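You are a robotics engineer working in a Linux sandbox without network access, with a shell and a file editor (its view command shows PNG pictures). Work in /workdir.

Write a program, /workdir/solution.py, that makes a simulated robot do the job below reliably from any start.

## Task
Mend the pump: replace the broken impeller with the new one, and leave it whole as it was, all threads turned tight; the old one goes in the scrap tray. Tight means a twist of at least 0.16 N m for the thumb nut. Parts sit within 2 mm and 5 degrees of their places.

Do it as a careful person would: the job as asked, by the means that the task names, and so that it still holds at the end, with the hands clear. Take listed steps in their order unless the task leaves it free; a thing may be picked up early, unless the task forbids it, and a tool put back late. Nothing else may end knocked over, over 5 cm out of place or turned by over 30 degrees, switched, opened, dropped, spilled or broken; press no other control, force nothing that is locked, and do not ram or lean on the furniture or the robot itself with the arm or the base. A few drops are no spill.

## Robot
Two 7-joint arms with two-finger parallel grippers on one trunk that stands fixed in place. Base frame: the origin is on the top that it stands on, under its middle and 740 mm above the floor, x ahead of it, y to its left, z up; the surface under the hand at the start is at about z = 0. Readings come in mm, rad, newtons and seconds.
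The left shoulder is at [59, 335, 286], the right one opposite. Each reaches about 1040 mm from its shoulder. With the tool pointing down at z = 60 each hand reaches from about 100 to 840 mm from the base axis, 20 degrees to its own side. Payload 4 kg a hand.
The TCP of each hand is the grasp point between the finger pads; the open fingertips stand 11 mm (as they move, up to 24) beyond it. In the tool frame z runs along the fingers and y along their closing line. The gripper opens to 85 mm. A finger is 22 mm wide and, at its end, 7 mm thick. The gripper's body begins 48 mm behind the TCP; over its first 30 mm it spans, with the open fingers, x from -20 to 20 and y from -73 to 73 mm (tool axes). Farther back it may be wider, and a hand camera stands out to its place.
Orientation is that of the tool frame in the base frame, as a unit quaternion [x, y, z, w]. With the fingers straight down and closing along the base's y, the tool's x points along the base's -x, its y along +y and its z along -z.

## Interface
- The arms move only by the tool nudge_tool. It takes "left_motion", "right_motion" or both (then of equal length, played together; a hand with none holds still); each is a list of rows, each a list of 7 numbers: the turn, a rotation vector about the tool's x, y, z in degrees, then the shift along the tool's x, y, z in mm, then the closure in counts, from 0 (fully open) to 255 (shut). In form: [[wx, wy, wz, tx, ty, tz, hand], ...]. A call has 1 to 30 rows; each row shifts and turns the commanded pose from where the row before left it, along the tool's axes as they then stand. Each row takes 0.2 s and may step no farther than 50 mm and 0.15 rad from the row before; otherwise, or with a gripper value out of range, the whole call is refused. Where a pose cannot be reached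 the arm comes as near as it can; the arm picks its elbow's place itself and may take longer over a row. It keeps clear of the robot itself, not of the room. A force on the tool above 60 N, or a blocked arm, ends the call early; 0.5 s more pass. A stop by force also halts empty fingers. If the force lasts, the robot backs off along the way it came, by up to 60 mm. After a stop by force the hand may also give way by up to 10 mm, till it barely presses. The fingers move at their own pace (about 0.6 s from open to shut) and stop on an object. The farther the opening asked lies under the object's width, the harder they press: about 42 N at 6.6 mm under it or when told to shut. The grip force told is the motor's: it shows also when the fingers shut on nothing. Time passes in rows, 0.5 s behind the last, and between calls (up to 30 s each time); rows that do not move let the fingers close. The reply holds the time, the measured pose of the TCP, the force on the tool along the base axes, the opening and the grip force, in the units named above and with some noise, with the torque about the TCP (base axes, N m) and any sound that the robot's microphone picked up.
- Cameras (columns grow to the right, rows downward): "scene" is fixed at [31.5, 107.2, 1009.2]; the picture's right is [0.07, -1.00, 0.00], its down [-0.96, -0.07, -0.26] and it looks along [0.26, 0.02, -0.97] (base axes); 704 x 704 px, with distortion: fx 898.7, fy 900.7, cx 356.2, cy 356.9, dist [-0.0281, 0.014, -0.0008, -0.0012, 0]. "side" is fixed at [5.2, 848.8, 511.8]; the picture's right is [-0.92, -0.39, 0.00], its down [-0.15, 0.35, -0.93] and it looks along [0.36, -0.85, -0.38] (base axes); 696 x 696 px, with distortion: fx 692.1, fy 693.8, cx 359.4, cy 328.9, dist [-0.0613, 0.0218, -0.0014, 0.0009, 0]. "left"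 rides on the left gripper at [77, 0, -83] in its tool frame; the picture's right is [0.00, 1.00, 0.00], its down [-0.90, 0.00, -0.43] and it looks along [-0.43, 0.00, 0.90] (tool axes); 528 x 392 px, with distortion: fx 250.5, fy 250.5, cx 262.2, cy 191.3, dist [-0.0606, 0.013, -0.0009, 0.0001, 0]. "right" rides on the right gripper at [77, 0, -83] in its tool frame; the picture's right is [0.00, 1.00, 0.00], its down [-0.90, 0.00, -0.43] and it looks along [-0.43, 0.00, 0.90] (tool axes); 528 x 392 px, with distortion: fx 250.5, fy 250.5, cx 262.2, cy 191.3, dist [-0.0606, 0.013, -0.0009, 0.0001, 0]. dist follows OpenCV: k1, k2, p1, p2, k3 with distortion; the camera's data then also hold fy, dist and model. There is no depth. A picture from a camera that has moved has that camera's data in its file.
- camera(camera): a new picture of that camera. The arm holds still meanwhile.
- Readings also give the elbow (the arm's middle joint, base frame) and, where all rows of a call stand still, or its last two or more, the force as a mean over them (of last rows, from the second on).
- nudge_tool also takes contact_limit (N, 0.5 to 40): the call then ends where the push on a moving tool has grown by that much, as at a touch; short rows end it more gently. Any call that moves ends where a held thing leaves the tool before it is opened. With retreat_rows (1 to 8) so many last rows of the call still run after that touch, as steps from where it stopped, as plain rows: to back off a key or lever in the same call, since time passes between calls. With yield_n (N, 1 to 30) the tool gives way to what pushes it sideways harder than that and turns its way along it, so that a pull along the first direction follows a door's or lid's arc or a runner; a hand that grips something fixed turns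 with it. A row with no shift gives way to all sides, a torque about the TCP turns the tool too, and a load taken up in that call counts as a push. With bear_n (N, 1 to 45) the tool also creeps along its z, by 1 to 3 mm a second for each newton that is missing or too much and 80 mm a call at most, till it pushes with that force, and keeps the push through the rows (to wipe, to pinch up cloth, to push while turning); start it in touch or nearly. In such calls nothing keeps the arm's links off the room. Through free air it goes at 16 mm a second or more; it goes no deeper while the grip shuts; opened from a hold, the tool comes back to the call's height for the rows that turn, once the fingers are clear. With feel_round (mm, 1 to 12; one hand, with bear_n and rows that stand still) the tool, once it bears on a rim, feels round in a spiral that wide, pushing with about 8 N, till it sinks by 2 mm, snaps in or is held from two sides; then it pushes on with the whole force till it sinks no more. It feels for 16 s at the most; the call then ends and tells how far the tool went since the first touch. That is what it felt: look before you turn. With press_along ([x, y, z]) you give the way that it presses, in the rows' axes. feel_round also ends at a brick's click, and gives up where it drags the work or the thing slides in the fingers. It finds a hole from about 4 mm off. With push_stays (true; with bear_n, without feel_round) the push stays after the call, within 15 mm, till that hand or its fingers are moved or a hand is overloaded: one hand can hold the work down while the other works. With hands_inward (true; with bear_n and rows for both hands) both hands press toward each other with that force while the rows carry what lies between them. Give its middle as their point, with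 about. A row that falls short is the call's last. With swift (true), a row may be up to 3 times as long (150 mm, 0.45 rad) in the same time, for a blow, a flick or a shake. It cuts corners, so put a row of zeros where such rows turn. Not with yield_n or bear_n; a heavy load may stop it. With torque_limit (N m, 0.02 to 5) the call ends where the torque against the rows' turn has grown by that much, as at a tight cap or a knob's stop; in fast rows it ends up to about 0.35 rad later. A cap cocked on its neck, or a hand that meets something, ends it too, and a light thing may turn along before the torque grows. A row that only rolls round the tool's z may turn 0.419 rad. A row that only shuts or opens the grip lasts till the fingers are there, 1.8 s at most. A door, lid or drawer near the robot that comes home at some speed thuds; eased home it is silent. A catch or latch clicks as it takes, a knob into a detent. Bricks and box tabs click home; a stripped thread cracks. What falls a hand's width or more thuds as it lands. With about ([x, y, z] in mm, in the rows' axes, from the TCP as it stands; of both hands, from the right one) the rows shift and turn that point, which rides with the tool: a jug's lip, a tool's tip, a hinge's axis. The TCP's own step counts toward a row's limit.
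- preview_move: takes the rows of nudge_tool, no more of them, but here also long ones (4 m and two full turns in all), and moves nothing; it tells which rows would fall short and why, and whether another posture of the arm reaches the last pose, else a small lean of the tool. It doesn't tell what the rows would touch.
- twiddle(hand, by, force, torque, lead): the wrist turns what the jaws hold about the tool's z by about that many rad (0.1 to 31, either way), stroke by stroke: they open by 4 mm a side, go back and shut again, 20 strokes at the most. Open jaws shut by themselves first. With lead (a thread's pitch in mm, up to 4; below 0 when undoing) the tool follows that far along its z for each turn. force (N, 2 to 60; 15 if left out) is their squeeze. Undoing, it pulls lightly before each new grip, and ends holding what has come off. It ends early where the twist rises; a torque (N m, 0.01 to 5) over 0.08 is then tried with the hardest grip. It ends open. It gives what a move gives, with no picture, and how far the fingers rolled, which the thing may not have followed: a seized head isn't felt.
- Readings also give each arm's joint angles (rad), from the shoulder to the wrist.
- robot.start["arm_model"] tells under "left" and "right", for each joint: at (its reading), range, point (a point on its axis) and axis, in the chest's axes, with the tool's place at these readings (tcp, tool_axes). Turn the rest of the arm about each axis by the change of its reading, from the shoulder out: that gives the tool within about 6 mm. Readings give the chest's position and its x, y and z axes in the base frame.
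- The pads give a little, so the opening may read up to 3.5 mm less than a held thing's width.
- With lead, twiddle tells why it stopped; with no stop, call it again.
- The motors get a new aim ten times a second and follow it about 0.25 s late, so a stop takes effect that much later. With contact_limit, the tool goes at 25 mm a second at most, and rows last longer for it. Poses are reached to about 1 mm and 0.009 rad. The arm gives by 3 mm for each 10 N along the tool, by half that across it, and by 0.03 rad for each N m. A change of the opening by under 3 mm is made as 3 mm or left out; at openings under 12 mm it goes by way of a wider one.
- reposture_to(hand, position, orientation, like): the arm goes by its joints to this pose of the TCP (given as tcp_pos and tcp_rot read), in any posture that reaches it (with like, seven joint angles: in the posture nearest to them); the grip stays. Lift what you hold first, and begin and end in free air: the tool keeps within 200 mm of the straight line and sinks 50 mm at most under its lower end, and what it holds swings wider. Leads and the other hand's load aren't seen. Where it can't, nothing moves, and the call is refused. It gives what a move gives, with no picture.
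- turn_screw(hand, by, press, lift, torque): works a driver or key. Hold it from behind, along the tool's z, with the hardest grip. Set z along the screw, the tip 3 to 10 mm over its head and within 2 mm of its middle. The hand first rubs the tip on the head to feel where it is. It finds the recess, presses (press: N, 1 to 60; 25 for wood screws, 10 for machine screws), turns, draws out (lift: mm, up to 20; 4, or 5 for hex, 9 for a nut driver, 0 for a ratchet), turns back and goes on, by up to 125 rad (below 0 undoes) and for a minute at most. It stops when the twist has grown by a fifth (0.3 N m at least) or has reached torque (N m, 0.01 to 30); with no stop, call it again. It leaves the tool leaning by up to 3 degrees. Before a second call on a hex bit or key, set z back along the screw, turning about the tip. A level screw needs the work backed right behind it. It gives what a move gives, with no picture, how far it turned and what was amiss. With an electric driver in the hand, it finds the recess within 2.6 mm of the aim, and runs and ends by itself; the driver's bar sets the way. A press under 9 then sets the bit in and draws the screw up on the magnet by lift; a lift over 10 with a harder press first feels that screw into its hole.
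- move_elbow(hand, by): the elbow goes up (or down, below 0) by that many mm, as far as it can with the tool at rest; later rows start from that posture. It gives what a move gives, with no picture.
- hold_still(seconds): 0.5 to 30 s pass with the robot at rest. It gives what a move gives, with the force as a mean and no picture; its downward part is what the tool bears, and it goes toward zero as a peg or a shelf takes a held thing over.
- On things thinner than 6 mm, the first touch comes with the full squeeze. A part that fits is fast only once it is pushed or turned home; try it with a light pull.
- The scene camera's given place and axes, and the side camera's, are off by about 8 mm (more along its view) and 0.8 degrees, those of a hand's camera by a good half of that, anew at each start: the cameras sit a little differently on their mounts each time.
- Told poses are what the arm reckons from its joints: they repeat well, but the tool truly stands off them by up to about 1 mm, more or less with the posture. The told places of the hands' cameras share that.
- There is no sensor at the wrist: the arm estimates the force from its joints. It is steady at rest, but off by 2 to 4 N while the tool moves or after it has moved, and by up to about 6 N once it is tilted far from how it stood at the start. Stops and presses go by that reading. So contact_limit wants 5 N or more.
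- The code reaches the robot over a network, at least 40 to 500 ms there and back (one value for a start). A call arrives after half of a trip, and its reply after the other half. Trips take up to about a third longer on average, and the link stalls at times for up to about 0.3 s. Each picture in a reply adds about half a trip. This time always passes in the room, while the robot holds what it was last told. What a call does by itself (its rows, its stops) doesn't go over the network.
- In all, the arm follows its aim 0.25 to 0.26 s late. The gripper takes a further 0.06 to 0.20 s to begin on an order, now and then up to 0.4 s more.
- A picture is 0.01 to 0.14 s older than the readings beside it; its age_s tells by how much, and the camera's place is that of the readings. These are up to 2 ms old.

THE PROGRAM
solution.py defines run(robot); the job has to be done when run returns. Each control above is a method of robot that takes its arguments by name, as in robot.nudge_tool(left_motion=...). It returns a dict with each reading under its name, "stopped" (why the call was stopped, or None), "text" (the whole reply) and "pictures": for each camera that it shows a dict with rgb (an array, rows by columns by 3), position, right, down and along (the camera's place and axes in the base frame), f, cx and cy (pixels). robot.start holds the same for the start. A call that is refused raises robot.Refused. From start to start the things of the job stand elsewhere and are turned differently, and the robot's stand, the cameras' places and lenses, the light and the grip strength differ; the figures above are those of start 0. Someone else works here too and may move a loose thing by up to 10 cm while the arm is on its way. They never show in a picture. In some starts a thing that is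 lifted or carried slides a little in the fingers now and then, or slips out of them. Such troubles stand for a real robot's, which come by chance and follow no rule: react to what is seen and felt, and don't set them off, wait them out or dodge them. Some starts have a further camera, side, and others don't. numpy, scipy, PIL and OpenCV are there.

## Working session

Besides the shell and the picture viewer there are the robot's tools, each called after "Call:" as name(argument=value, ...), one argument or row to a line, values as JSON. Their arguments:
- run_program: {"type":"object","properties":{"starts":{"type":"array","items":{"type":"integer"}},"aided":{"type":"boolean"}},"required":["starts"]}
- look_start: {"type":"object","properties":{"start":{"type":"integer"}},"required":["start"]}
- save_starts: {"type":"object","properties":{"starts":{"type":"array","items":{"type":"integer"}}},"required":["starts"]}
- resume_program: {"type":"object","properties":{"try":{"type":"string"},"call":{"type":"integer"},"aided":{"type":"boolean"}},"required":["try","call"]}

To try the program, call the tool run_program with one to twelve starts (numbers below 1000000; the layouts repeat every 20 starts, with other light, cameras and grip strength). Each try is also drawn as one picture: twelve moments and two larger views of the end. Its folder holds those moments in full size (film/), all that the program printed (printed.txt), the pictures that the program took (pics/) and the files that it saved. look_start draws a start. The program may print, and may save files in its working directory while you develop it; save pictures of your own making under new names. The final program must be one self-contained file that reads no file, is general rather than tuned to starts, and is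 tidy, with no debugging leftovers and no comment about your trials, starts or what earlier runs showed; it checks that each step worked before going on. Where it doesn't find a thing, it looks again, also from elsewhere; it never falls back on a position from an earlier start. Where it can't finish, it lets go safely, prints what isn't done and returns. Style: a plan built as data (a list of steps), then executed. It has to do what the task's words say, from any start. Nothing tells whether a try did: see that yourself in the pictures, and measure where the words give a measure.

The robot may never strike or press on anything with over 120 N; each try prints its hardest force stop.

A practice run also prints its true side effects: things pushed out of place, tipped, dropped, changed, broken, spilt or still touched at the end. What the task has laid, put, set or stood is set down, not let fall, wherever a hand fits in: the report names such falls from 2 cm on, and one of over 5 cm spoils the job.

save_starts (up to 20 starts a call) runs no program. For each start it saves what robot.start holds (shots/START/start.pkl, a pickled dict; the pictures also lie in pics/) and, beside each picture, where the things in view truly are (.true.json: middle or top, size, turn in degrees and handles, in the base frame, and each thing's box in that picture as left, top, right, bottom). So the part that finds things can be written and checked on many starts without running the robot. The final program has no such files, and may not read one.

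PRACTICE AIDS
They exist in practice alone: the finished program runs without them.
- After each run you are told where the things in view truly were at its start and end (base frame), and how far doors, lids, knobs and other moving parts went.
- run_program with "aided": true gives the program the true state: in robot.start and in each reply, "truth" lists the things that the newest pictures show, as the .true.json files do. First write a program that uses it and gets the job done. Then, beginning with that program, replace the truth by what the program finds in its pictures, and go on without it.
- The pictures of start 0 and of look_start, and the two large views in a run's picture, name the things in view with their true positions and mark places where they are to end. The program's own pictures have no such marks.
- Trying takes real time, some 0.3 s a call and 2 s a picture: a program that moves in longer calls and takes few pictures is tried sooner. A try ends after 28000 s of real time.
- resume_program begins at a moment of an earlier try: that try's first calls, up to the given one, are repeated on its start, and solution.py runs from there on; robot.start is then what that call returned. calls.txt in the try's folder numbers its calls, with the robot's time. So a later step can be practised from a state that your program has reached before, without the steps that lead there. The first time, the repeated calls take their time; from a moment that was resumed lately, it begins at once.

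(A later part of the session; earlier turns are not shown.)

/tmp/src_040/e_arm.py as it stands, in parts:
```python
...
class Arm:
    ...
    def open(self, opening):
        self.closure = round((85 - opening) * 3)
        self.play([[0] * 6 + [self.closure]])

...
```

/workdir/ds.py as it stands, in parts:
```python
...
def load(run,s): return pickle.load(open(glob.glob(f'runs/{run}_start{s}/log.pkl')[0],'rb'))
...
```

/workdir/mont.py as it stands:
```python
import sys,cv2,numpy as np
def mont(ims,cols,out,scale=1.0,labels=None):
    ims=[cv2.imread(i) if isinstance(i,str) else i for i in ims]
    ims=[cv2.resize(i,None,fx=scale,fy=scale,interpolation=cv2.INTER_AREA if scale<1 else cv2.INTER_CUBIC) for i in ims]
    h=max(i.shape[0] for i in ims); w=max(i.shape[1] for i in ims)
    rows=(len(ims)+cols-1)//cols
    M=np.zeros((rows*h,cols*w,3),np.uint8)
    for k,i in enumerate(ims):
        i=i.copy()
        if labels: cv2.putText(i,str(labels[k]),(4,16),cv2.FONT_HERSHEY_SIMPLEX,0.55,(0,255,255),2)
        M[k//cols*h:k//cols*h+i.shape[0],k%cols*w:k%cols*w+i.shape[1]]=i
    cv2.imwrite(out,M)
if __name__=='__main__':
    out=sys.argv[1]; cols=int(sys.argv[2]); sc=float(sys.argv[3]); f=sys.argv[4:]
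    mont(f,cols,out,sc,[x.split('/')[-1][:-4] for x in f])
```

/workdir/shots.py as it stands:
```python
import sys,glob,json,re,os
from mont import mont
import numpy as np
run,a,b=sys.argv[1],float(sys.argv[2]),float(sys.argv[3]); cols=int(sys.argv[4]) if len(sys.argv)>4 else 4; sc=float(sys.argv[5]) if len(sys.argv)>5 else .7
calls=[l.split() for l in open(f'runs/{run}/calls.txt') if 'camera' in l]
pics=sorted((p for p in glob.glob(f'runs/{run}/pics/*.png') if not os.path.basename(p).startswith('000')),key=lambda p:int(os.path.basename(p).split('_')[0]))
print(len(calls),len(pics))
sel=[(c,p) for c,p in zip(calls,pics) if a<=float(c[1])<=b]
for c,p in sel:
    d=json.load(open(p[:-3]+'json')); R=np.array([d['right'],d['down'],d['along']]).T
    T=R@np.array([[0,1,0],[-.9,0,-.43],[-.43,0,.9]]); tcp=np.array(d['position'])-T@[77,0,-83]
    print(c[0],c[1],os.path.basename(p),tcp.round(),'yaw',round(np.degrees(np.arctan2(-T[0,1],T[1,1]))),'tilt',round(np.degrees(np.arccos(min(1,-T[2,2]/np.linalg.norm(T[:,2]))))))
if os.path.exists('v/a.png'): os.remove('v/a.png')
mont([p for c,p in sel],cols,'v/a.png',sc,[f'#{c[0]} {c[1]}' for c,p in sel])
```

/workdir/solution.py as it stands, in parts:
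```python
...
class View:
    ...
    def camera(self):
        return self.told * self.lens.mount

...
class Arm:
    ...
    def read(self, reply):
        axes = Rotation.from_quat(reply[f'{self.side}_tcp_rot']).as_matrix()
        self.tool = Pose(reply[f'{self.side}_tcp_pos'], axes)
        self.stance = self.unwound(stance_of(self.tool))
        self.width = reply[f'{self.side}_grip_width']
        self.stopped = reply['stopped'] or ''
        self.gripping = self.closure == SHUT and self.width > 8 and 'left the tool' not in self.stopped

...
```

```bash
cd /workdir && cat runs/040_start210/printed.txt; python shots.py 040_start210 560 720 4 0.75; awk '$2>=590 && $2<=700' runs/040_start210/calls.txt | cut -c1-200
```

```text
Could not take off the housing: stopped in row 1 (right hand): the held thing left the tool; the commanded pose is now the measured one
Could not put things right: stopped in row 3 (right hand): the held thing left the tool; the commanded pose is now the measured one
Could not take off the housing: the arm falls short
Could not put things right: stopped in row 3 (right hand): the held thing left the tool; the commanded pose is now the measured one
Could not take off the housing: stopped in row 1 (right hand): the held thing left the tool; the commanded pose is now the measured one
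The pump is mended.
155 155
225 591.5 270_right.png [245. -94. 147.] yaw -5 tilt 1
227 593.3 272_right.png [246. -93. 161.] yaw -5 tilt 0
229 597.2 274_right.png [160.  39.  93.] yaw -35 tilt 0
233 604.1 278_right.png [159.  40.  29.] yaw -35 tilt 0
237 608.7 282_right.png [160.  40. 103.] yaw -35 tilt 0
241 615.1 286_right.png [283. -59. 232.] yaw -93 tilt 0
244 618.8 290_right.png [284. -60. 155.] yaw -92 tilt 0
251 626.5 297_right.png [284. -60. 136.] yaw -93 tilt 0
253 629.1 299_right.png [283. -60. 166.] yaw -93 tilt 0
255 632.9 301_right.png [ 330. -230.   92.] yaw -123 tilt 0
259 639.9 305_right.png [ 330. -229.   27.] yaw -123 tilt 0
263 644.3 309_right.png [ 331. -229.   95.] yaw -123 tilt 1
267 650.4 314_right.png [283. -60. 229.] yaw -92 tilt 0
270 654.3 317_right.png [284. -58. 162.] yaw -93 tilt 1
279 669.9 326_right.png [282. -60. 229.] yaw -92 tilt 0
282 673.6 329_right.png [283. -60. 160.] yaw -93 tilt 0
292 689.5 340_right.png [283. -60. 228.] yaw -92 tilt 0
295 693.1 343_right.png [282. -60. 161.] yaw -92 tilt 0
303 707.6 351_right.png [282. -61. 229.] yaw -92 tilt 0
306 711.5 354_right.png [282. -60. 160.] yaw -92 tilt 0
313 720.0 361_right.png [282. -60. 134.] yaw -92 tilt 0
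224 591.3 s nudge_tool
225 591.5 s camera
226 593.1 s nudge_tool
227 593.3 s camera
228 597.0 s nudge_tool
229 597.2 s camera
230 600.2 s nudge_tool
231 602.7 s nudge_tool
232 604.0 s nudge_tool
233 604.1 s camera
234 605.3 s nudge_tool
235 607.0 s nudge_tool
236 608.5 s nudge_tool
237 608.7 s camera
238 611.0 s nudge_tool
239 612.2 s nudge_tool
240 615.0 s nudge_tool
241 615.1 s camera
242 616.5 s nudge_tool
243 618.6 s nudge_tool
244 618.8 s camera
245 620.0 s nudge_tool
246 620.9 s nudge_tool
247 621.8 s nudge_tool
248 622.6 s nudge_tool
249 624.7 s nudge_tool
250 626.3 s nudge_tool
251 626.5 s camera
252 628.9 s nudge_tool
253 629.1 s camera
254 632.7 s nudge_tool
255 632.9 s camera
256 636.0 s nudge_tool
257 638.3 s nudge_tool
258 639.7 s nudge_tool
259 639.9 s camera
260 641.3 s nudge_tool
261 642.6 s nudge_tool
262 644.1 s nudge_tool
263 644.3 s camera
264 646.8 s nudge_tool
265 647.9 s nudge_tool
266 650.2 s nudge_tool
267 650.4 s camera
268 651.8 s nudge_tool
269 654.0 s nudge_tool
270 654.3 s camera
271 656.0 s nudge_tool
272 657.6 s nudge_tool
273 659.2 s nudge_tool
274 660.3 s nudge_tool
275 661.2 s nudge_tool
276 663.8 s nudge_tool
277 666.0 s reposture_to
278 669.8 s nudge_tool
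279 669.9 s camera
280 671.3 s nudge_tool
281 673.4 s nudge_tool
282 673.6 s camera
283 675.3 s nudge_tool
284 676.4 s nudge_tool
285 677.3 s nudge_tool
286 678.1 s nudge_tool
287 679.6 s nudge_tool
288 680.7 s nudge_tool
289 683.4 s nudge_tool
290 685.5 s reposture_to
291 689.3 s nudge_tool
292 689.5 s camera
293 690.9 s nudge_tool
294 693.0 s nudge_tool
295 693.1 s camera
296 694.4 s nudge_tool
297 696.0 s nudge_tool
298 697.4 s nudge_tool
299 698.9 s nudge_tool
```

View /workdir/v/a.png

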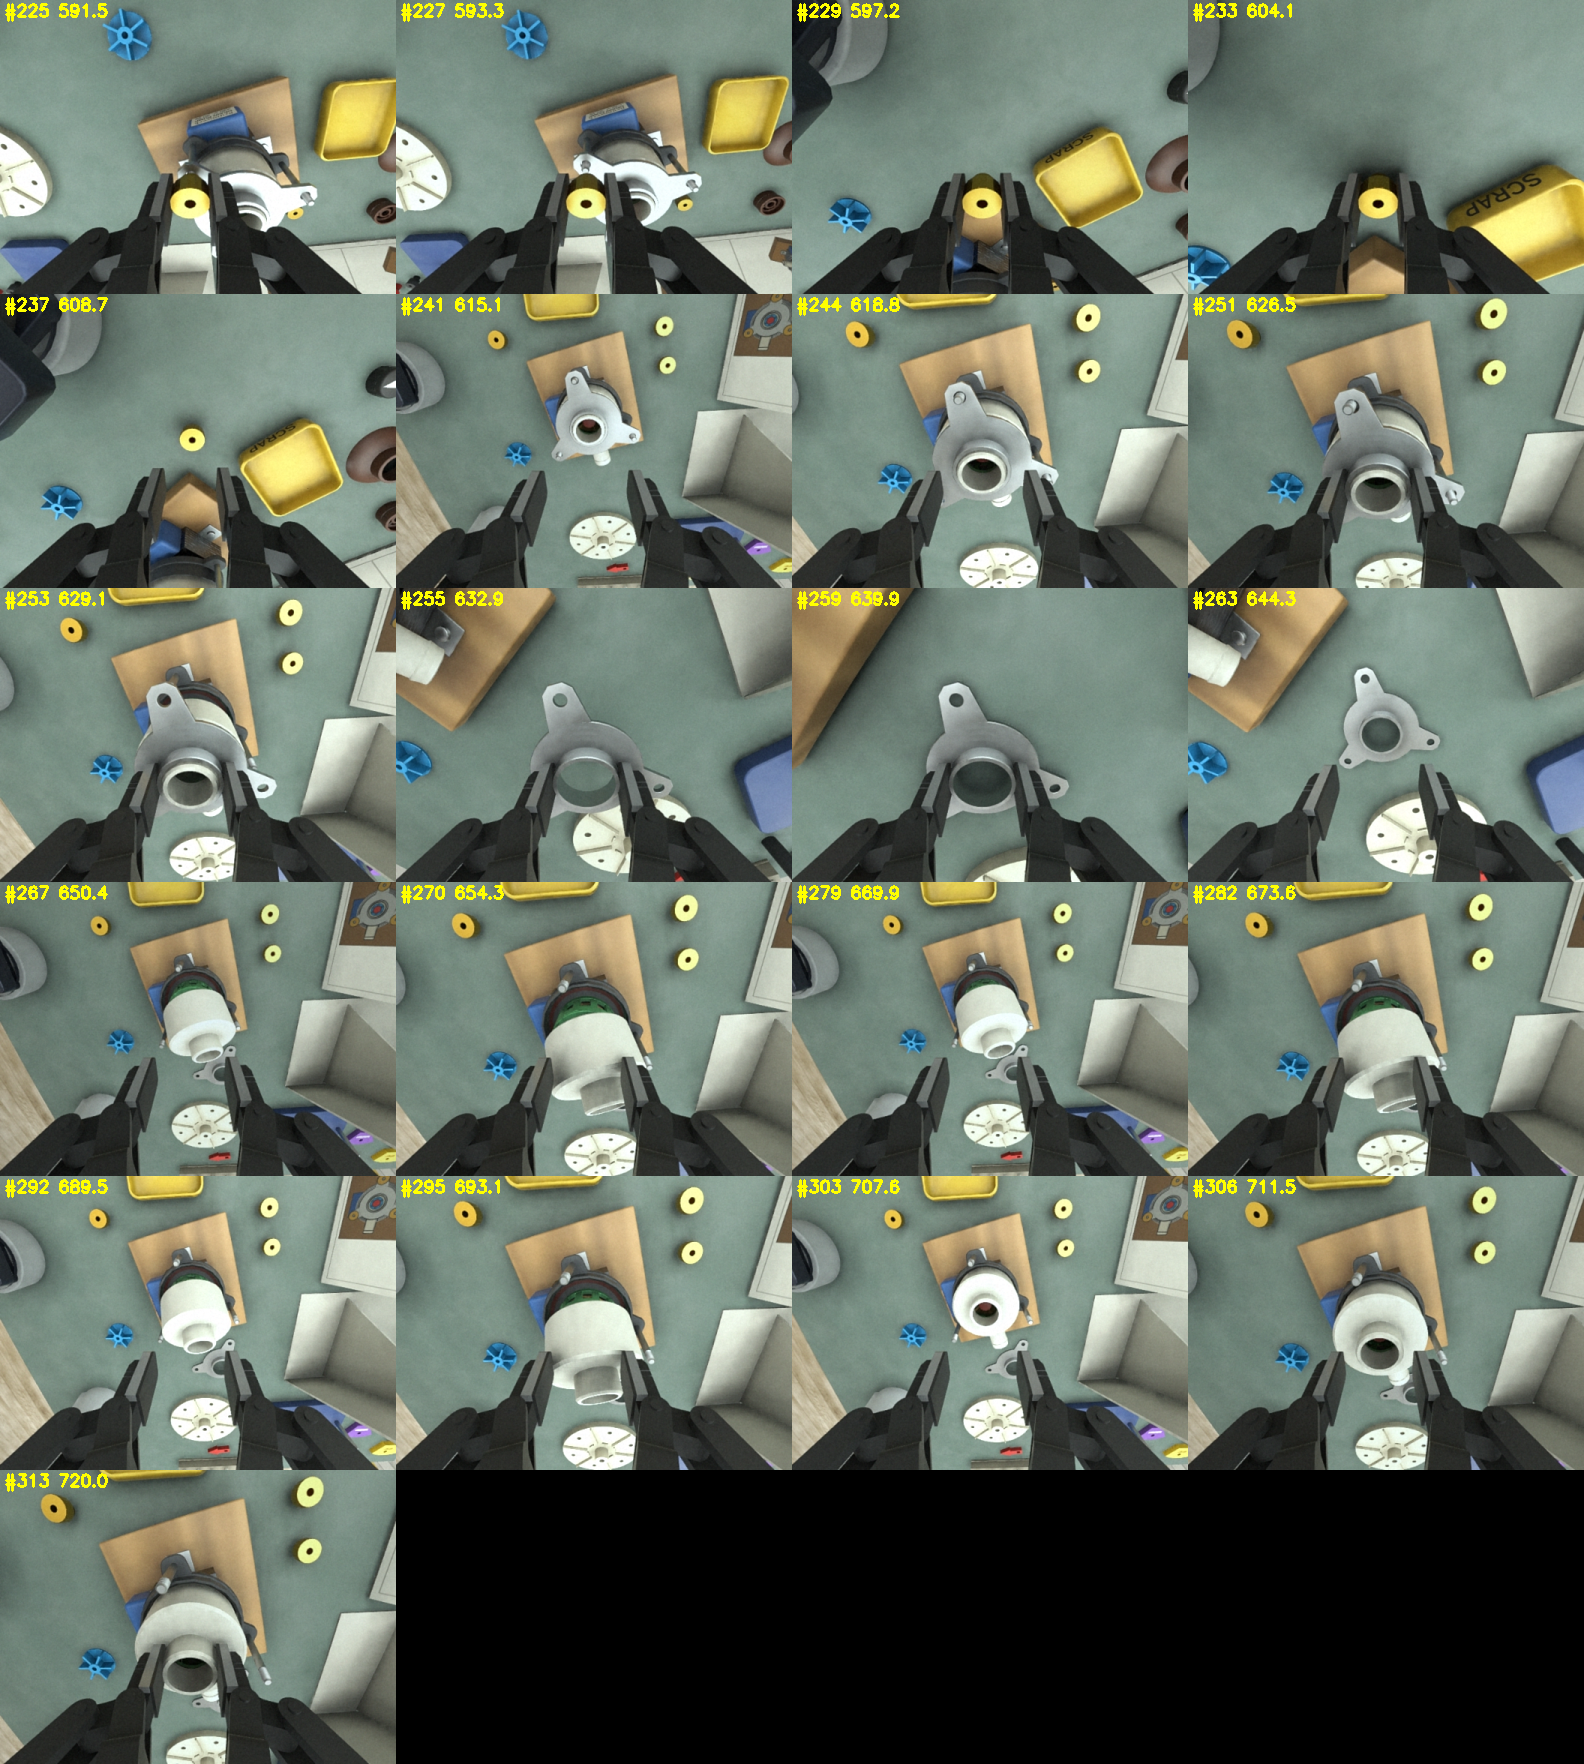

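```bash
cd /workdir && python -c "
from mont import mont
mont(['runs/040_start210/pics/%s_right.png'%n for n in ('290','297','299')],3,'v/a.png',1.3,['a','b','c'])"; ls runs/040_start210; sed -n 1,60p dev.py
```

```text
calls.txt
film
film.png
pics
printed.txt
solution.py


# ======================= development tracing =======================
import pickle, sys, time, traceback, os
np.set_printoptions(precision=1, suppress=True, linewidth=200)
class _Spy:
    def __init__(s, robot): s.r = robot; s.start = robot.start; s.Refused = robot.Refused; s.last = robot.start; s.truth = robot.start.get('truth') or []; s.n = 0; s.pics = 0; s.clock = robot.start['clock']
    def __getattr__(s, name):
        def call(**k):
            o = _inject(s, name, k) or getattr(s.r, name)(**k); s.n += 1; s.clock = o.get('clock', s.clock)
            if name == 'camera': s.truth = o.get('truth') or []; s.pics += 1
            else:
                s.last = o
                heard = [l for l in o['text'].split('\n') if l.startswith('heard')]
                heard += [l[:170] for l in o['text'].split('\n') if 'out of reach' in l or 'short by' in l]
                if name == 'twiddle' or heard or (o['stopped'] and 'changed by as much' not in o['stopped']):
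                    _log(f"  !{name} {heard or ''} {o['stopped']} rolled={o.get('fingers rolled')} p={np.array(o[_J.arm.side + '_tcp_pos'])} w={o[_J.arm.side + '_grip_width']} q={np.array(o[_J.arm.side + '_joint angles'])}")
            return o
        return call
INJECT = 0; _CARRIES = [0]; _NATURAL = (142, 145, 152)
def _inject(s, name, k):
    j = _J
    if not (INJECT and name == 'nudge_tool' and j.held and 'right_motion' in k and len(k) == 1 and sys._getframe(4).f_code.co_name == 'travel' and len(k['right_motion']) > 8): return
    _CARRIES[0] += 1
    if _CARRIES[0] not in INJECT: return
    rows = k['right_motion']; n = np.random.randint(3, len(rows) - 2); wide = round((85 - min(j.arm.width + 14, 85)) * 3)
    s.r.nudge_tool(right_motion=rows[:n] + [r[:6] + [wide] for r in rows[n:n + 2]] + [[0] * 6 + [wide]] * 2)
    o = s.r.nudge_tool(right_motion=[[0, 0, 0, 0, 0, 0, SHUT]]); _log(f'DROP {j.held.name} at {np.array(o["right_tcp_pos"])}'); print('DROP', j.held.name)
    return o
_F = None; _S = None; _J = None; _META = []
def _log(t): _F.write(f'{_S.clock:7.1f} #{_S.n:<4d} {t}\n'); _F.flush()
_NAMES = {id(BOARD): 'pump motor', id(NUT): 'thumb nut', id(CAP): 'lock cap', id(TRAP): 'coin trap', id(HOUSING): 'pump housing', id(RING): 'clamp ring', id(IMPELLER): 'new impeller', id(BROKEN_IMPELLER): 'broken impeller', id(TRAY): 'scrap tray'}
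def _true(shape, pose):
    c = []
    for t in _S.truth:
        if t['name'] == _NAMES.get(id(shape)) and 'centre' in t:
            off = {id(HOUSING): 16.2, id(RING): 0}.get(id(shape), 0)
            p = np.array(t['centre'][:2], float) - rot('z', t['yaw'])[:2, 0] * off
            if shape is RING: p = p + rot('z', t['yaw'])[:2, 0] * 11.6
            c.append((np.linalg.norm(p - pose.xy), f"err={pose.xy - p} dyaw={wrap(pose.yaw - t['yaw'], shape.period or 360):.0f} z={t['foot_top_z'][0]:.0f} tilt={t['tilt']:.0f}"))
    return min(c)[1] if c else ''
_fit = fit
def fit(shapes, pose, views, *a, **k):
    f = _fit(shapes, pose, views, *a, **k); who = sys._getframe(1).f_code.co_name
    if who in ('sight_pump', 'take_hold', 'roll_back'):
        _log(f"    {who} {_NAMES[id(shapes[0])]} s={f.support:.2f} n={f.count} at={f.pose.pos} yaw={f.pose.yaw:.1f} d={f.pose.pos - pose.pos} {_true(shapes[0], f.pose)}")
    if who == '<genexpr>': _LAST.append(f)
    if who in ('<listcomp>', 'pump_lifted') and shapes[0] is BOARD and len(a) > 1 and a[1] == (8, 4, 2): _log(f'      lift fit s={f.support:.2f} n={f.count} z={f.pose.pos[2]:.1f} up={f.pose.axes[:2, 2] * 57}')
    return f
_LAST = []
_settle_on = settle_on
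def settle_on(shape, pose, view, window):
    f = _settle_on(shape, pose, view, window); who = sys._getframe(1).f_code.co_name
    if who.startswith(('sight', 'check_spout')):
        _log(f"    {who} {_NAMES[id(shape)]} " + (f"s={f.support:.2f} n={f.count} at={f.pose.pos} d={f.pose.pos - pose.pos} {_true(shape, f.pose)}" if f else f'NONE {_true(shape, pose)}'))
    return f
def _after(cls, name, say):
    old = getattr(cls, name)
    def new(self, *a, **k):
        _LAST.clear(); r = old(self, *a, **k); t = say(self, r, *a, **k)
```

View /workdir/v/a.png

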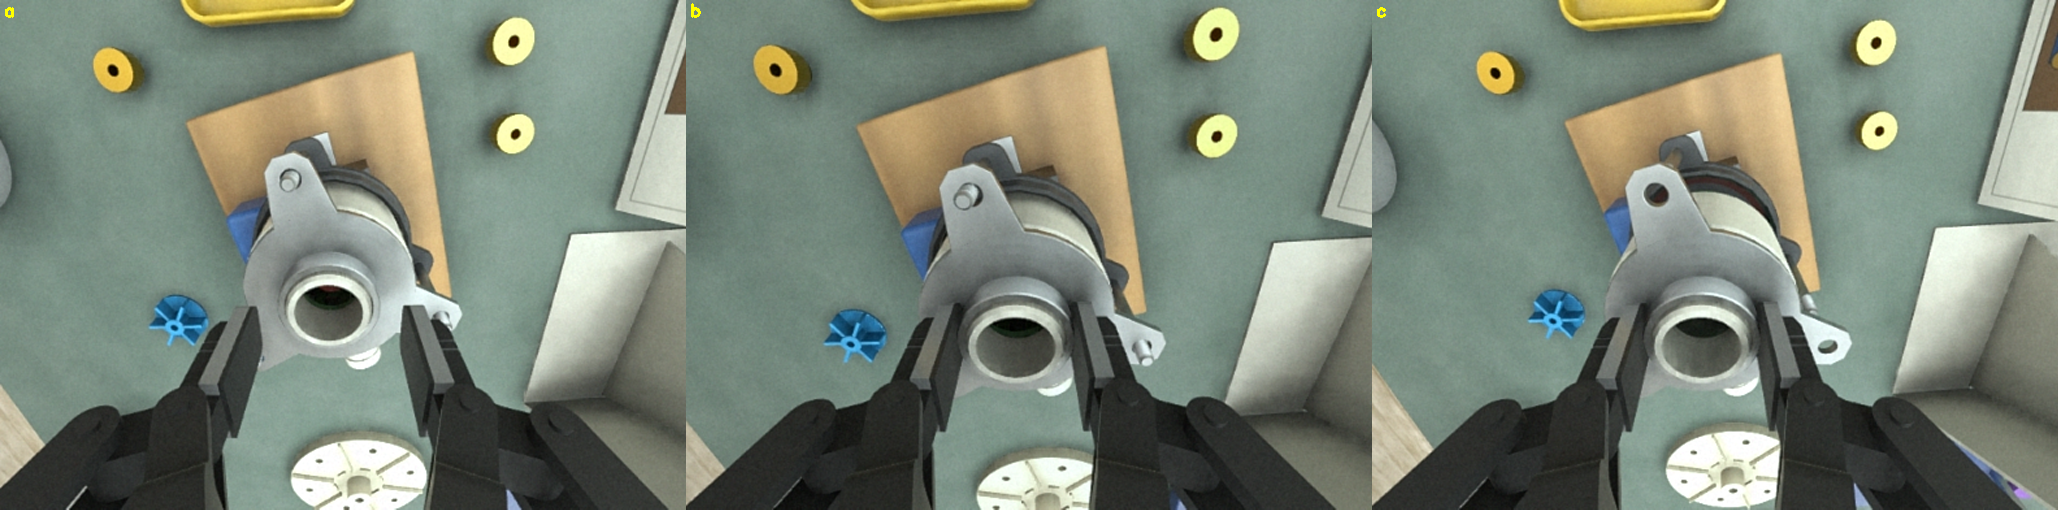

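```bash
cd /workdir && cat > e21.py <<'E'
import glob,json,os,pickle,numpy as np,cv2
from PIL import Image
out=[]
for run in sorted(glob.glob('runs/0*')):
    pics=sorted((p for p in glob.glob(f'{run}/pics/*_right.png') if not os.path.basename(p).startswith('000')),key=lambda p:int(os.path.basename(p).split('_')[0]))
    prev=None
    for p in pics:
        d=json.load(open(p[:-3]+'json')); R=np.array([d['right'],d['down'],d['along']]).T
        T=R@np.array([[0,1,0],[-.9,0,-.43],[-.43,0,.9]]); tcp=np.array(d['position'])-T@[77,0,-83]
        if prev and abs(prev[1][2]-136)<2.5 and abs(tcp[2]-166)<3 and np.linalg.norm(prev[1][:2]-tcp[:2])<3:
            out.append((run,prev[0],p)); break
        prev=(p,tcp)
print(len(out)); pickle.dump(out,open('/tmp/ringlift.pkl','wb'))
tiles=[]
for run,a,b in out:
    im=np.array(Image.open(b).convert('RGB'))[190:320,200:330].copy()
    cv2.putText(im,run[5:8]+'/'+run[14:],(2,12),0,.4,(255,0,0),1); tiles.append(im)
while len(tiles)%14: tiles.append(tiles[0]*0)
Image.fromarray(np.vstack([np.hstack(tiles[i:i+14]) for i in range(0,len(tiles),14)])).save('v/a.png')
E
python e21.py
```

```text
62
```

View /workdir/v/a.png

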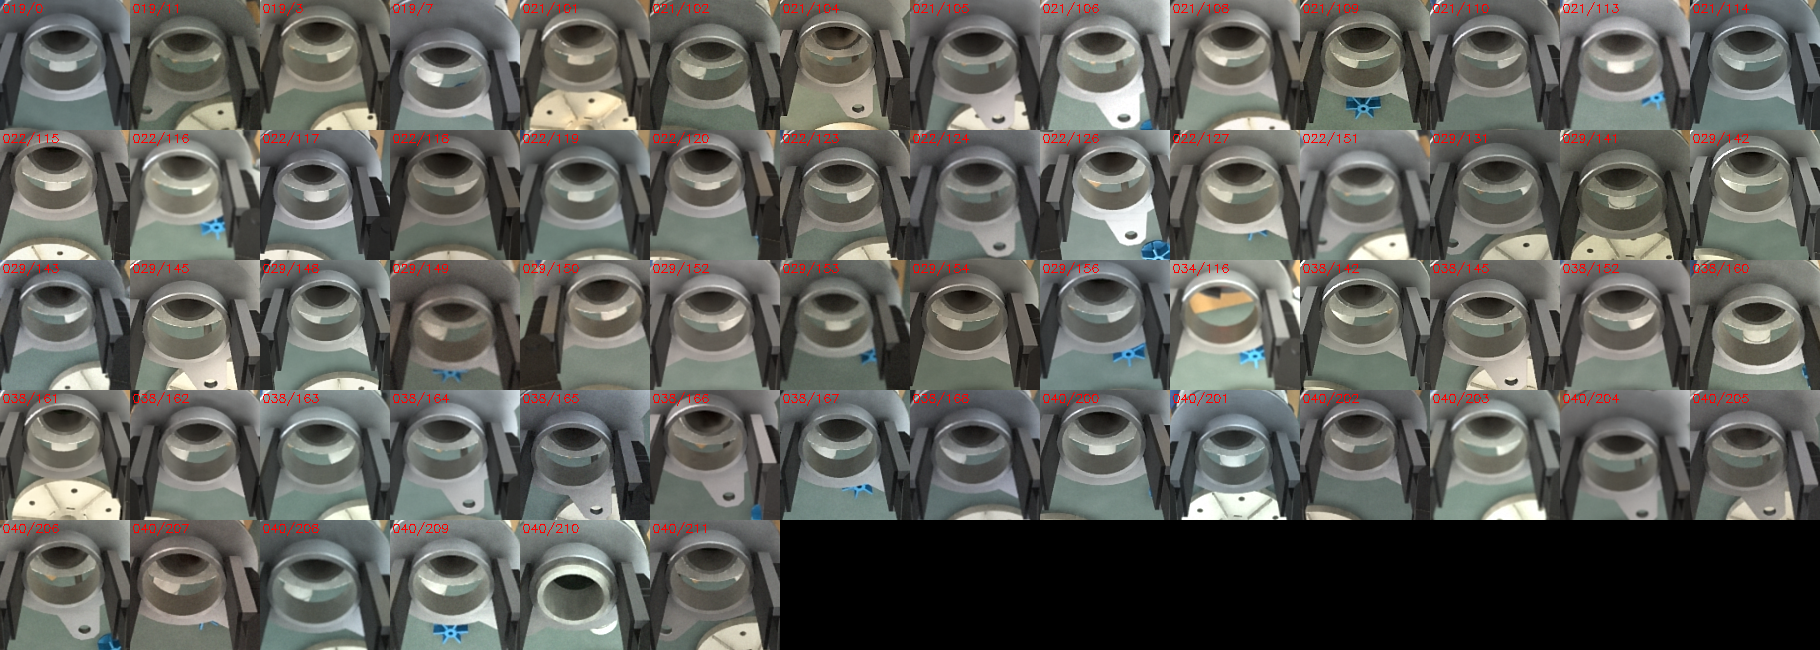

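```bash
cd /workdir && cat src/[a-e]_*.py > solution.py && cat >> solution.py <<'E'
def run(robot):
    arm = Arm(robot, 'right') if 'arm_model' in robot.start else None
    print(list(robot.start))
    o = robot.start
    def say(t, o): print(t, np.round(o['right_tcp_pos'], 1), np.round(o['right_contact_force'], 1), np.round(o['right_torque'], 2), o['right_grip_width'], o['stopped'])
    say('start', o)
    say('still', robot.hold_still(seconds=1))
    o = robot.nudge_tool(right_motion=[[0, 0, 0, 0, 0, -3.8, 255]] * 8); say('lift', o)
    robot.camera(camera='right')
    say('still', robot.hold_still(seconds=2))
    robot.camera(camera='right')
    for k in range(3):
        o = robot.nudge_tool(right_motion=[[0, 0, 0, x, y, 0, 255] for x, y in ((1.5, 0), (-1.5, 1.5), (-1.5, -1.5), (1.5, -1.5), (0, 1.5))]); say('wiggle', o)
        robot.camera(camera='right')
E
```

```text
(no output)
```

Call:
resume_program(
  try="040_start210",
  call=251,
)

```text
start 210: the program ran to its end; ended at 640 s after 11 calls; force stops 0; side effects: dp clamp is still touched; picture: runs/041_start210/film.png
truly, at the start (base frame, mm): pump motor middle [282.0, -60.0, 61.0], turned -78.0 degrees; new impeller middle [142.0, -153.0, 8.0], turned 59.0 degrees; coin trap middle [282.0, -60.0, 86.0], turned -78.0 degrees; pump housing middle [285.0, -76.0, 97.0], turned -78.0 degrees; clamp ring middle [279.0, -49.0, 116.0], turned -78.0 degrees; lock cap middle [282.0, -60.0, 94.0], turned -78.0 degrees; thumb nut middle [330.0, -76.0, 123.0], turned -78.0 degrees; thumb nut middle [271.0, -10.0, 123.0], turned -78.0 degrees; thumb nut middle [244.0, -94.0, 123.0], turned -78.0 degrees; broken impeller middle [282.0, -60.0, 79.0], turned -78.0 degrees; scrap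 tray top [255.0, 100.0, 4.0], turned -90.0 degrees; pump leaflet middle [589.0, 140.0, 133.0], turned -90.0 degrees; prize wheel leaflet middle [675.0, -187.0, 133.0], turned 0.0 degrees; crown middle [415.0, 190.0, 9.0], turned -90.0 degrees; scrap tray middle [255.0, 100.0, 11.0], turned -90.0 degrees; small tier middle [310.0, 195.0, 12.0], turned -90.0 degrees
truly, at the end (base frame, mm): pump motor middle [282.0, -61.0, 61.0], turned -78.0 degrees; new impeller middle [142.0, -153.0, 8.0], turned 59.0 degrees; coin trap middle [282.0, -61.0, 86.0], turned -78.0 degrees; pump housing middle [286.0, -77.0, 126.0], turned -78.0 degrees; clamp ring middle [280.0, -50.0, 146.0], turned -78.0 degrees; lock cap middle [282.0, -61.0, 94.0], turned -78.0 degrees; thumb nut middle [398.0, -11.0, 11.0], turned 31.0 degrees; thumb nut middle [389.0, 39.0, 11.0], turned 65.0 degrees; thumb nut middle [159.0, 38.0, 11.0], turned 92.0 degrees; broken impeller middle [282.0, -61.0, 79.0], turned -78.0 degrees; scrap tray top [255.0, 100.0, 4.0], turned -90.0 degrees; scrap tray middle [255.0, 100.0, 11.0], turned -90.0 degrees; small tier middle [310.0, 195.0, 12.0], turned -90.0 degrees; switch knob middle [220.0, 215.0, 9.0], turned -20.0 degrees; crown middle [415.0, 190.0, 9.0], turned -90.0 degrees; pump leaflet middle [589.0, 140.0, 133.0], turned -90.0 degrees
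['stopped', 'text', 'clock', 'left_tcp_pos', 'left_tcp_rot', 'left_contact_force', 'left_torque', 'left_grip_width', 'left_finger_force', 'left_joint angles', 'left_elbow', 'right_tcp_pos', 'right_tcp_rot', 'right_contact_force', 'right_torque', 'right_grip_width', 'right_finger_force', 'right_joint angles', 'right_elbow', 'chest position', 'chest axes', 'taken', 'pictures', 'arm_model']
start [283.6 -60.4 136.1] [-0.8  0.5  1.1] [-0.21  0.    0.08] 40.3 None
still [283.6 -60.4 136.1] [-0.8  0.4  1. ] [-0.22  0.01  0.08] 40.3 None
lift [283.3 -60.7 166. ] [-0.2  1.9  0.2] [-0.5  -0.15  0.05] 40.3 None
still [283.4 -60.5 166.2] [-0.1  1.9  0.1] [-0.5  -0.16  0.1 ] 40.3 None
wiggle [283.9 -60.  166.8] [-1.9  2.   0.4] [-0.49 -0.32  0.07] 40.3 None
wiggle [283.6 -60.4 165.9] [-1.6  0.9  1.3] [-0.2  -0.27  0.1 ] 40.3 None
wiggle [283.5 -59.6 166.8] [-1.3  1.7  1.8] [-0.34 -0.29  0.09] 40.3 None
```

```bash
cd /workdir && ls runs/041_start210/pics | tail -8; python -c "
from mont import mont
import glob
p=sorted(glob.glob('runs/041_start210/pics/*_right.png'))[-5:]
mont(p,3,'v/a.png',1.2,p)"
```

```text
303_right.json
303_right.png
305_right.json
305_right.png
307_right.json
307_right.png
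309_right.json
309_right.png
```

View /workdir/v/a.png

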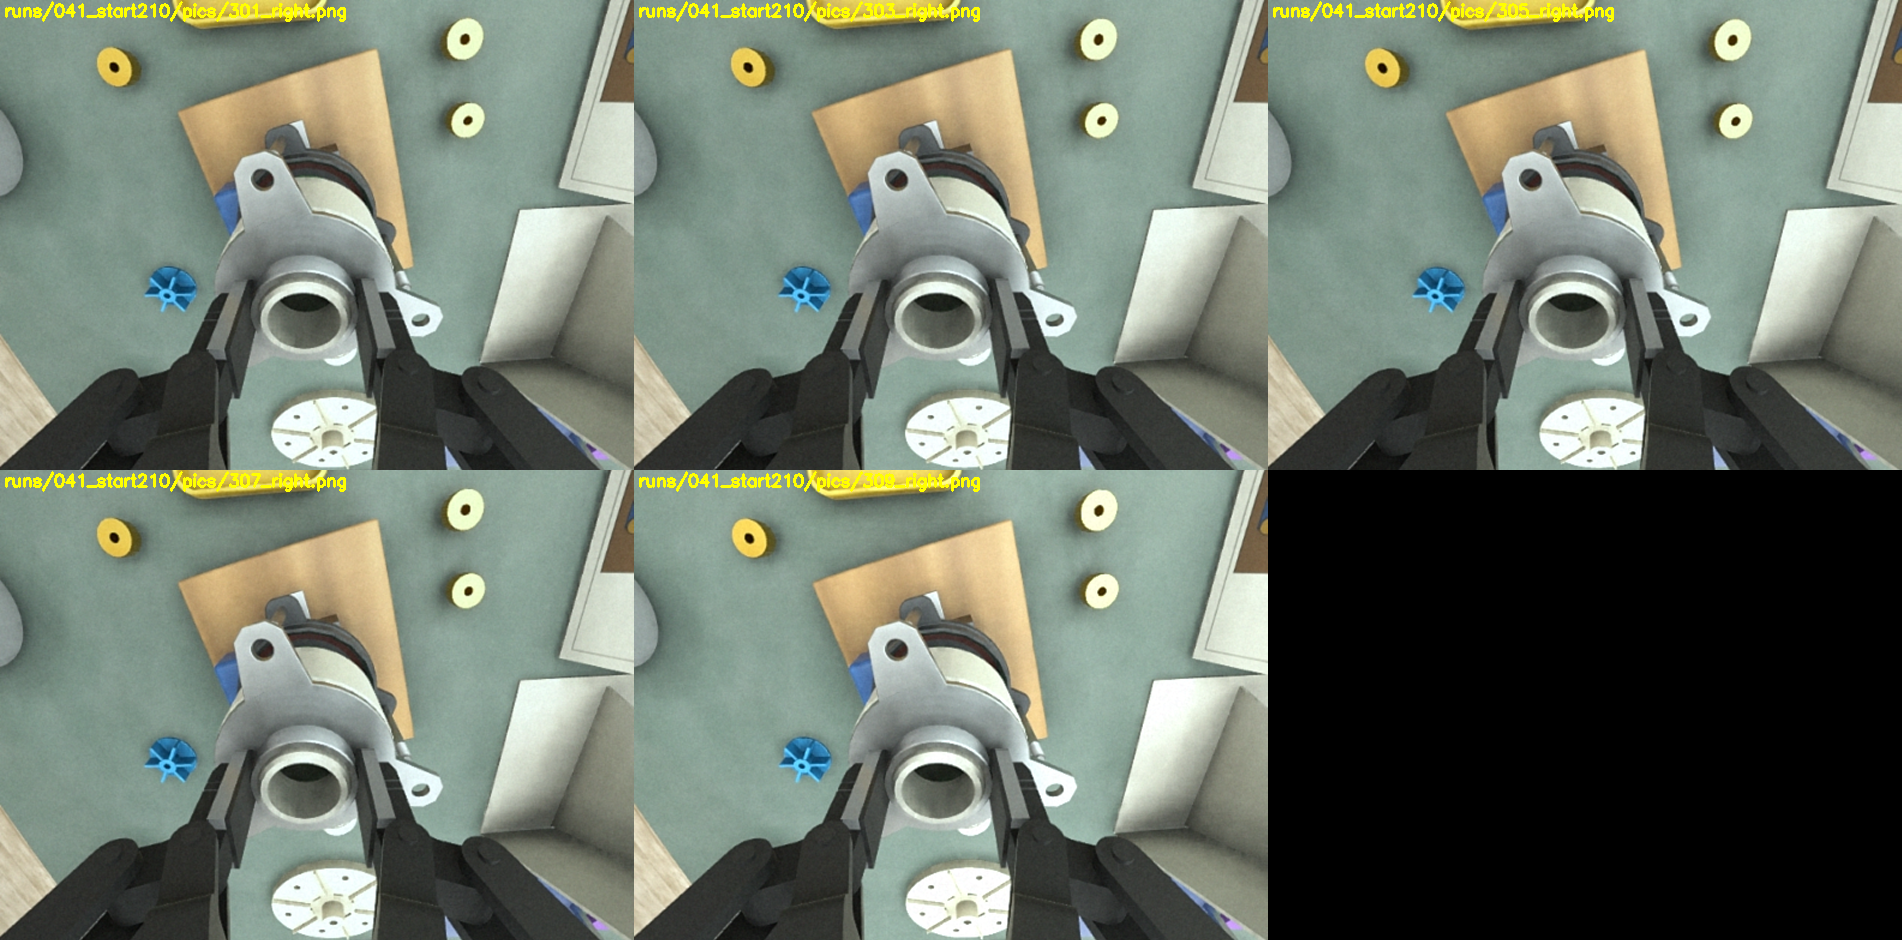

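```bash
cd /workdir && cat src/[a-e]_*.py > solution.py && cat >> solution.py <<'E'
def run(robot):
    def say(t, o=None):
        o = robot.camera(camera='right')
        print(t, np.round(o['right_tcp_pos'], 1), [(x['name'], x['centre'], x['foot_top_z'], x['tilt']) for x in o['truth'] if x['name'] in ('pump housing', 'clamp ring', 'pump motor') and 'centre' in x])
    def go(rows, **k): return robot.nudge_tool(right_motion=[[*r, 255] for r in rows], **k)
    say('start')
    for k in range(4):
        go([[0, 0, 0, 0, 0, -3.8]] * 2); say('lift')
    go([[0, 0, 0, 0, 0, 3.8]] * 8); say('down')
    go([[0, 0, 0, 0, 0, -30]]); say('fast')
    go([[0, 0, 0, 0, 0, 3.75]] * 8); say('down')
    go([[0, 0, 0, x, 0, -2] for x in (1, -2, 2, -2, 2, -2, 2, -2, 2, -2, 2, -2, 2, -2, 1)]); say('wiggle x')
    go([[0, 0, 0, 0, 0, 3.75]] * 8); say('down')
    go([[0, x, 0, 0, 0, -2] for x in (1, -2, 2, -2, 2, -2, 2, -2, 2, -2, 2, -2, 2, -2, 1)]); say('rock')
    go([[0, 0, 0, 0, 0, 3.75]] * 8); say('down')
E
```

```text
(no output)
```

Call:
resume_program(
  try="040_start210",
  call=251,
  aided=true,
)

```text
start 210: the program crashed; ended at 627 s after 1 calls; force stops 0; side effects: dp clamp is still touched; picture: runs/042_start210/film.png
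truly, at the start (base frame, mm): pump motor middle [282.0, -60.0, 61.0], turned -78.0 degrees; new impeller middle [142.0, -153.0, 8.0], turned 59.0 degrees; coin trap middle [282.0, -60.0, 86.0], turned -78.0 degrees; pump housing middle [285.0, -76.0, 97.0], turned -78.0 degrees; clamp ring middle [279.0, -49.0, 116.0], turned -78.0 degrees; lock cap middle [282.0, -60.0, 94.0], turned -78.0 degrees; thumb nut middle [330.0, -76.0, 123.0], turned -78.0 degrees; thumb nut middle [271.0, -10.0, 123.0], turned -78.0 degrees; thumb nut middle [244.0, -94.0, 123.0], turned -78.0 degrees; broken impeller middle [282.0, -60.0, 79.0], turned -78.0 degrees; scrap tray top [255.0, 100.0, 4.0], turned -90.0 degrees; pump leaflet middle [589.0, 140.0, 133.0], turned -90.0 degrees; prize wheel leaflet middle [675.0, -187.0, 133.0], turned 0.0 degrees; crown middle [415.0, 190.0, 9.0], turned -90.0 degrees; scrap tray middle [255.0, 100.0, 11.0], turned -90.0 degrees; small tier middle [310.0, 195.0, 12.0], turned -90.0 degrees
truly, at the end (base frame, mm): pump motor middle [282.0, -61.0, 61.0], turned -78.0 degrees; new impeller middle [142.0, -153.0, 8.0], turned 59.0 degrees; coin trap middle [282.0, -61.0, 86.0], turned -78.0 degrees; pump housing middle [286.0, -78.0, 97.0], turned -78.0 degrees; clamp ring middle [280.0, -50.0, 116.0], turned -78.0 degrees; thumb nut middle [398.0, -11.0, 11.0], turned 31.0 degrees; thumb nut middle [389.0, 39.0, 11.0], turned 65.0 degrees; thumb nut middle [159.0, 38.0, 11.0], turned 92.0 degrees; scrap tray top [255.0, 100.0, 4.0], turned -90.0 degrees; scrap tray middle [255.0, 100.0, 11.0], turned -90.0 degrees; small tier middle [310.0, 195.0, 12.0], turned -90.0 degrees; switch knob middle [220.0, 215.0, 9.0], turned -20.0 degrees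; crown middle [415.0, 190.0, 9.0], turned -90.0 degrees; wheel disc middle [290.0, -395.0, 16.0], turned 14.0 degrees; pump leaflet middle [589.0, 140.0, 133.0], turned -90.0 degrees; fountain base middle [338.0, 490.0, 40.0], turned -90.0 degrees
Traceback (most recent call last):
  File "solution.py", line 669, in run
    say('start')
    ~~~^^^^^^^^^
  File "solution.py", line 667, in say
    print(t, np.round(o['right_tcp_pos'], 1), [(x['name'], x['centre'], x['foot_top_z'], x['tilt']) for x in o['truth'] if x['name'] in ('pump housing', 'clamp ring', 'pump motor') and 'centre' in x])
                      ~^^^^^^^^^^^^^^^^^
KeyError: 'right_tcp_pos'
```

```bash
cd /workdir && sed -i "s/print(t, np.round(o\['right_tcp_pos'\], 1), \[(x/print(t, [(x/" solution.py && tail -16 solution.py | head -5
```

```text
def run(robot):
    def say(t, o=None):
        o = robot.camera(camera='right')
        print(t, [(x['name'], x['centre'], x['foot_top_z'], x['tilt']) for x in o['truth'] if x['name'] in ('pump housing', 'clamp ring', 'pump motor') and 'centre' in x])
```

Call:
resume_program(
  try="040_start210",
  call=251,
  aided=true,
)

```text
start 210: the program ran to its end; ended at 652 s after 23 calls; force stops 0; side effects: dp clamp is still touched; picture: runs/043_start210/film.png
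truly, at the start (base frame, mm): pump motor middle [282.0, -60.0, 61.0], turned -78.0 degrees; new impeller middle [142.0, -153.0, 8.0], turned 59.0 degrees; coin trap middle [282.0, -60.0, 86.0], turned -78.0 degrees; pump housing middle [285.0, -76.0, 97.0], turned -78.0 degrees; clamp ring middle [279.0, -49.0, 116.0], turned -78.0 degrees; lock cap middle [282.0, -60.0, 94.0], turned -78.0 degrees; thumb nut middle [330.0, -76.0, 123.0], turned -78.0 degrees; thumb nut middle [271.0, -10.0, 123.0], turned -78.0 degrees; thumb nut middle [244.0, -94.0, 123.0], turned -78.0 degrees; broken impeller middle [282.0, -60.0, 79.0], turned -78.0 degrees; scrap tray top [255.0, 100.0, 4.0], turned -90.0 degrees; pump leaflet middle [589.0, 140.0, 133.0], turned -90.0 degrees; prize wheel leaflet middle [675.0, -187.0, 133.0], turned 0.0 degrees; crown middle [415.0, 190.0, 9.0], turned -90.0 degrees; scrap tray middle [255.0, 100.0, 11.0], turned -90.0 degrees; small tier middle [310.0, 195.0, 12.0], turned -90.0 degrees
truly, at the end (base frame, mm): pump motor middle [282.0, -61.0, 61.0], turned -78.0 degrees; new impeller middle [142.0, -153.0, 8.0], turned 59.0 degrees; coin trap middle [282.0, -61.0, 86.0], turned -78.0 degrees; pump housing middle [286.0, -78.0, 97.0], turned -78.0 degrees; clamp ring middle [280.0, -50.0, 116.0], turned -78.0 degrees; thumb nut middle [398.0, -11.0, 11.0], turned 31.0 degrees; thumb nut middle [389.0, 39.0, 11.0], turned 65.0 degrees; thumb nut middle [159.0, 38.0, 11.0], turned 92.0 degrees; scrap tray top [255.0, 100.0, 4.0], turned -90.0 degrees; scrap tray middle [255.0, 100.0, 11.0], turned -90.0 degrees; small tier middle [310.0, 195.0, 12.0], turned -90.0 degrees; switch knob middle [220.0, 215.0, 9.0], turned -20.0 degrees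; crown middle [415.0, 190.0, 9.0], turned -90.0 degrees; wheel disc middle [290.0, -395.0, 16.0], turned 14.0 degrees; pump leaflet middle [589.0, 140.0, 133.0], turned -90.0 degrees; fountain base middle [338.0, 490.0, 40.0], turned -90.0 degrees
start [('pump motor', [282.0, -61.0, 61.0], [0.0, 121.0], 0), ('pump housing', [286.0, -78.0, 97.0], [66.0, 127.0], 0), ('clamp ring', [280.0, -50.0, 116.0], [109.0, 124.0], 0)]
lift [('pump motor', [282.0, -61.0, 61.0], [0.0, 121.0], 0), ('pump housing', [286.0, -78.0, 103.0], [72.0, 134.0], 0), ('clamp ring', [280.0, -51.0, 123.0], [115.0, 131.0], 0)]
lift [('pump motor', [282.0, -61.0, 61.0], [0.0, 121.0], 0), ('pump housing', [286.0, -78.0, 111.0], [81.0, 142.0], 0), ('clamp ring', [280.0, -50.0, 131.0], [124.0, 139.0], 0)]
lift [('pump motor', [282.0, -61.0, 61.0], [0.0, 121.0], 0), ('pump housing', [286.0, -78.0, 119.0], [89.0, 150.0], 0), ('clamp ring', [280.0, -50.0, 139.0], [132.0, 147.0], 0)]
lift [('pump motor', [282.0, -61.0, 61.0], [0.0, 121.0], 0), ('pump housing', [286.0, -78.0, 127.0], [96.0, 157.0], 0), ('clamp ring', [280.0, -50.0, 146.0], [139.0, 154.0], 0)]
down [('pump motor', [282.0, -61.0, 61.0], [0.0, 121.0], 0), ('pump housing', [286.0, -77.0, 97.0], [66.0, 127.0], 0), ('clamp ring', [280.0, -50.0, 116.0], [109.0, 124.0], 0)]
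fast [('pump motor', [282.0, -61.0, 61.0], [0.0, 121.0], 0), ('pump housing', [285.0, -77.0, 97.0], [66.0, 127.0], 0), ('clamp ring', [280.0, -50.0, 147.0], [139.0, 154.0], 0)]
down [('pump motor', [282.0, -61.0, 61.0], [0.0, 121.0], 0), ('pump housing', [285.0, -77.0, 97.0], [66.0, 127.0], 0), ('clamp ring', [280.0, -50.0, 117.0], [109.0, 124.0], 0)]
wiggle x [('pump motor', [282.0, -61.0, 61.0], [0.0, 121.0], 0), ('pump housing', [286.0, -78.0, 97.0], [66.0, 127.0], 0), ('clamp ring', [280.0, -50.0, 146.0], [138.0, 154.0], 0)]
down [('pump motor', [282.0, -61.0, 61.0], [0.0, 121.0], 0), ('pump housing', [286.0, -78.0, 97.0], [66.0, 127.0], 0), ('clamp ring', [280.0, -50.0, 117.0], [109.0, 124.0], 0)]
rock [('pump motor', [282.0, -61.0, 61.0], [0.0, 121.0], 0), ('pump housing', [286.0, -78.0, 97.0], [66.0, 127.0], 0), ('clamp ring', [280.0, -51.0, 145.0], [137.0, 153.0], 0)]
down [('pump motor', [282.0, -61.0, 61.0], [0.0, 121.0], 0), ('pump housing', [286.0, -78.0, 97.0], [66.0, 127.0], 0), ('clamp ring', [280.0, -50.0, 116.0], [109.0, 124.0], 0)]
```

```bash
cd /workdir && python - <<'E'
s=open('solution.py').read()
a=s.index("    say('start')")
s=s[:a]+'''    for k in range(3):
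        go([[0, 0, 0, 0, 0, -3.8]] * 8); say('lift')
        go([[0, 0, 0, 0, 0, 3.8]] * 8); say('down')
'''
open('solution.py','w').write(s)
E
```

```text
(no output)
```

Call:
resume_program(
  try="040_start210",
  call=251,
  aided=true,
)

```text
start 210: the program ran to its end; ended at 642 s after 12 calls; force stops 0; side effects: dp clamp is still touched; picture: runs/044_start210/film.png
truly, at the start (base frame, mm): pump motor middle [282.0, -60.0, 61.0], turned -78.0 degrees; new impeller middle [142.0, -153.0, 8.0], turned 59.0 degrees; coin trap middle [282.0, -60.0, 86.0], turned -78.0 degrees; pump housing middle [285.0, -76.0, 97.0], turned -78.0 degrees; clamp ring middle [279.0, -49.0, 116.0], turned -78.0 degrees; lock cap middle [282.0, -60.0, 94.0], turned -78.0 degrees; thumb nut middle [330.0, -76.0, 123.0], turned -78.0 degrees; thumb nut middle [271.0, -10.0, 123.0], turned -78.0 degrees; thumb nut middle [244.0, -94.0, 123.0], turned -78.0 degrees; broken impeller middle [282.0, -60.0, 79.0], turned -78.0 degrees; scrap tray top [255.0, 100.0, 4.0], turned -90.0 degrees; pump leaflet middle [589.0, 140.0, 133.0], turned -90.0 degrees; prize wheel leaflet middle [675.0, -187.0, 133.0], turned 0.0 degrees; crown middle [415.0, 190.0, 9.0], turned -90.0 degrees; scrap tray middle [255.0, 100.0, 11.0], turned -90.0 degrees; small tier middle [310.0, 195.0, 12.0], turned -90.0 degrees
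truly, at the end (base frame, mm): pump motor middle [282.0, -61.0, 61.0], turned -78.0 degrees; new impeller middle [142.0, -153.0, 8.0], turned 59.0 degrees; coin trap middle [282.0, -61.0, 86.0], turned -78.0 degrees; pump housing middle [286.0, -78.0, 97.0], turned -78.0 degrees; clamp ring middle [280.0, -50.0, 116.0], turned -78.0 degrees; thumb nut middle [398.0, -11.0, 11.0], turned 31.0 degrees; thumb nut middle [389.0, 39.0, 11.0], turned 65.0 degrees; thumb nut middle [159.0, 38.0, 11.0], turned 92.0 degrees; scrap tray top [255.0, 100.0, 4.0], turned -90.0 degrees; scrap tray middle [255.0, 100.0, 11.0], turned -90.0 degrees; small tier middle [310.0, 195.0, 12.0], turned -90.0 degrees; switch knob middle [220.0, 215.0, 9.0], turned -20.0 degrees; crown middle [415.0, 190.0, 9.0], turned -90.0 degrees; wheel disc middle [290.0, -395.0, 16.0], turned 14.0 degrees; pump leaflet middle [589.0, 140.0, 133.0], turned -90.0 degrees; fountain base middle [338.0, 490.0, 40.0], turned -90.0 degrees
lift [('pump motor', [282.0, -61.0, 61.0], [0.0, 121.0], 0), ('pump housing', [286.0, -78.0, 126.0], [96.0, 157.0], 0), ('clamp ring', [280.0, -50.0, 146.0], [139.0, 154.0], 0)]
down [('pump motor', [282.0, -61.0, 61.0], [0.0, 121.0], 0), ('pump housing', [286.0, -78.0, 97.0], [66.0, 127.0], 0), ('clamp ring', [280.0, -50.0, 117.0], [109.0, 124.0], 0)]
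lift [('pump motor', [282.0, -61.0, 61.0], [0.0, 121.0], 0), ('pump housing', [286.0, -78.0, 97.0], [66.0, 127.0], 0), ('clamp ring', [280.0, -50.0, 147.0], [139.0, 154.0], 0)]
down [('pump motor', [282.0, -61.0, 61.0], [0.0, 121.0], 0), ('pump housing', [286.0, -78.0, 97.0], [66.0, 127.0], 0), ('clamp ring', [280.0, -50.0, 116.0], [109.0, 124.0], 0)]
lift [('pump motor', [282.0, -61.0, 61.0], [0.0, 121.0], 0), ('pump housing', [286.0, -78.0, 97.0], [66.0, 127.0], 0), ('clamp ring', [280.0, -50.0, 147.0], [139.0, 154.0], 0)]
down [('pump motor', [282.0, -61.0, 61.0], [0.0, 121.0], 0), ('pump housing', [286.0, -78.0, 97.0], [66.0, 127.0], 0), ('clamp ring', [280.0, -50.0, 116.0], [109.0, 124.0], 0)]
```

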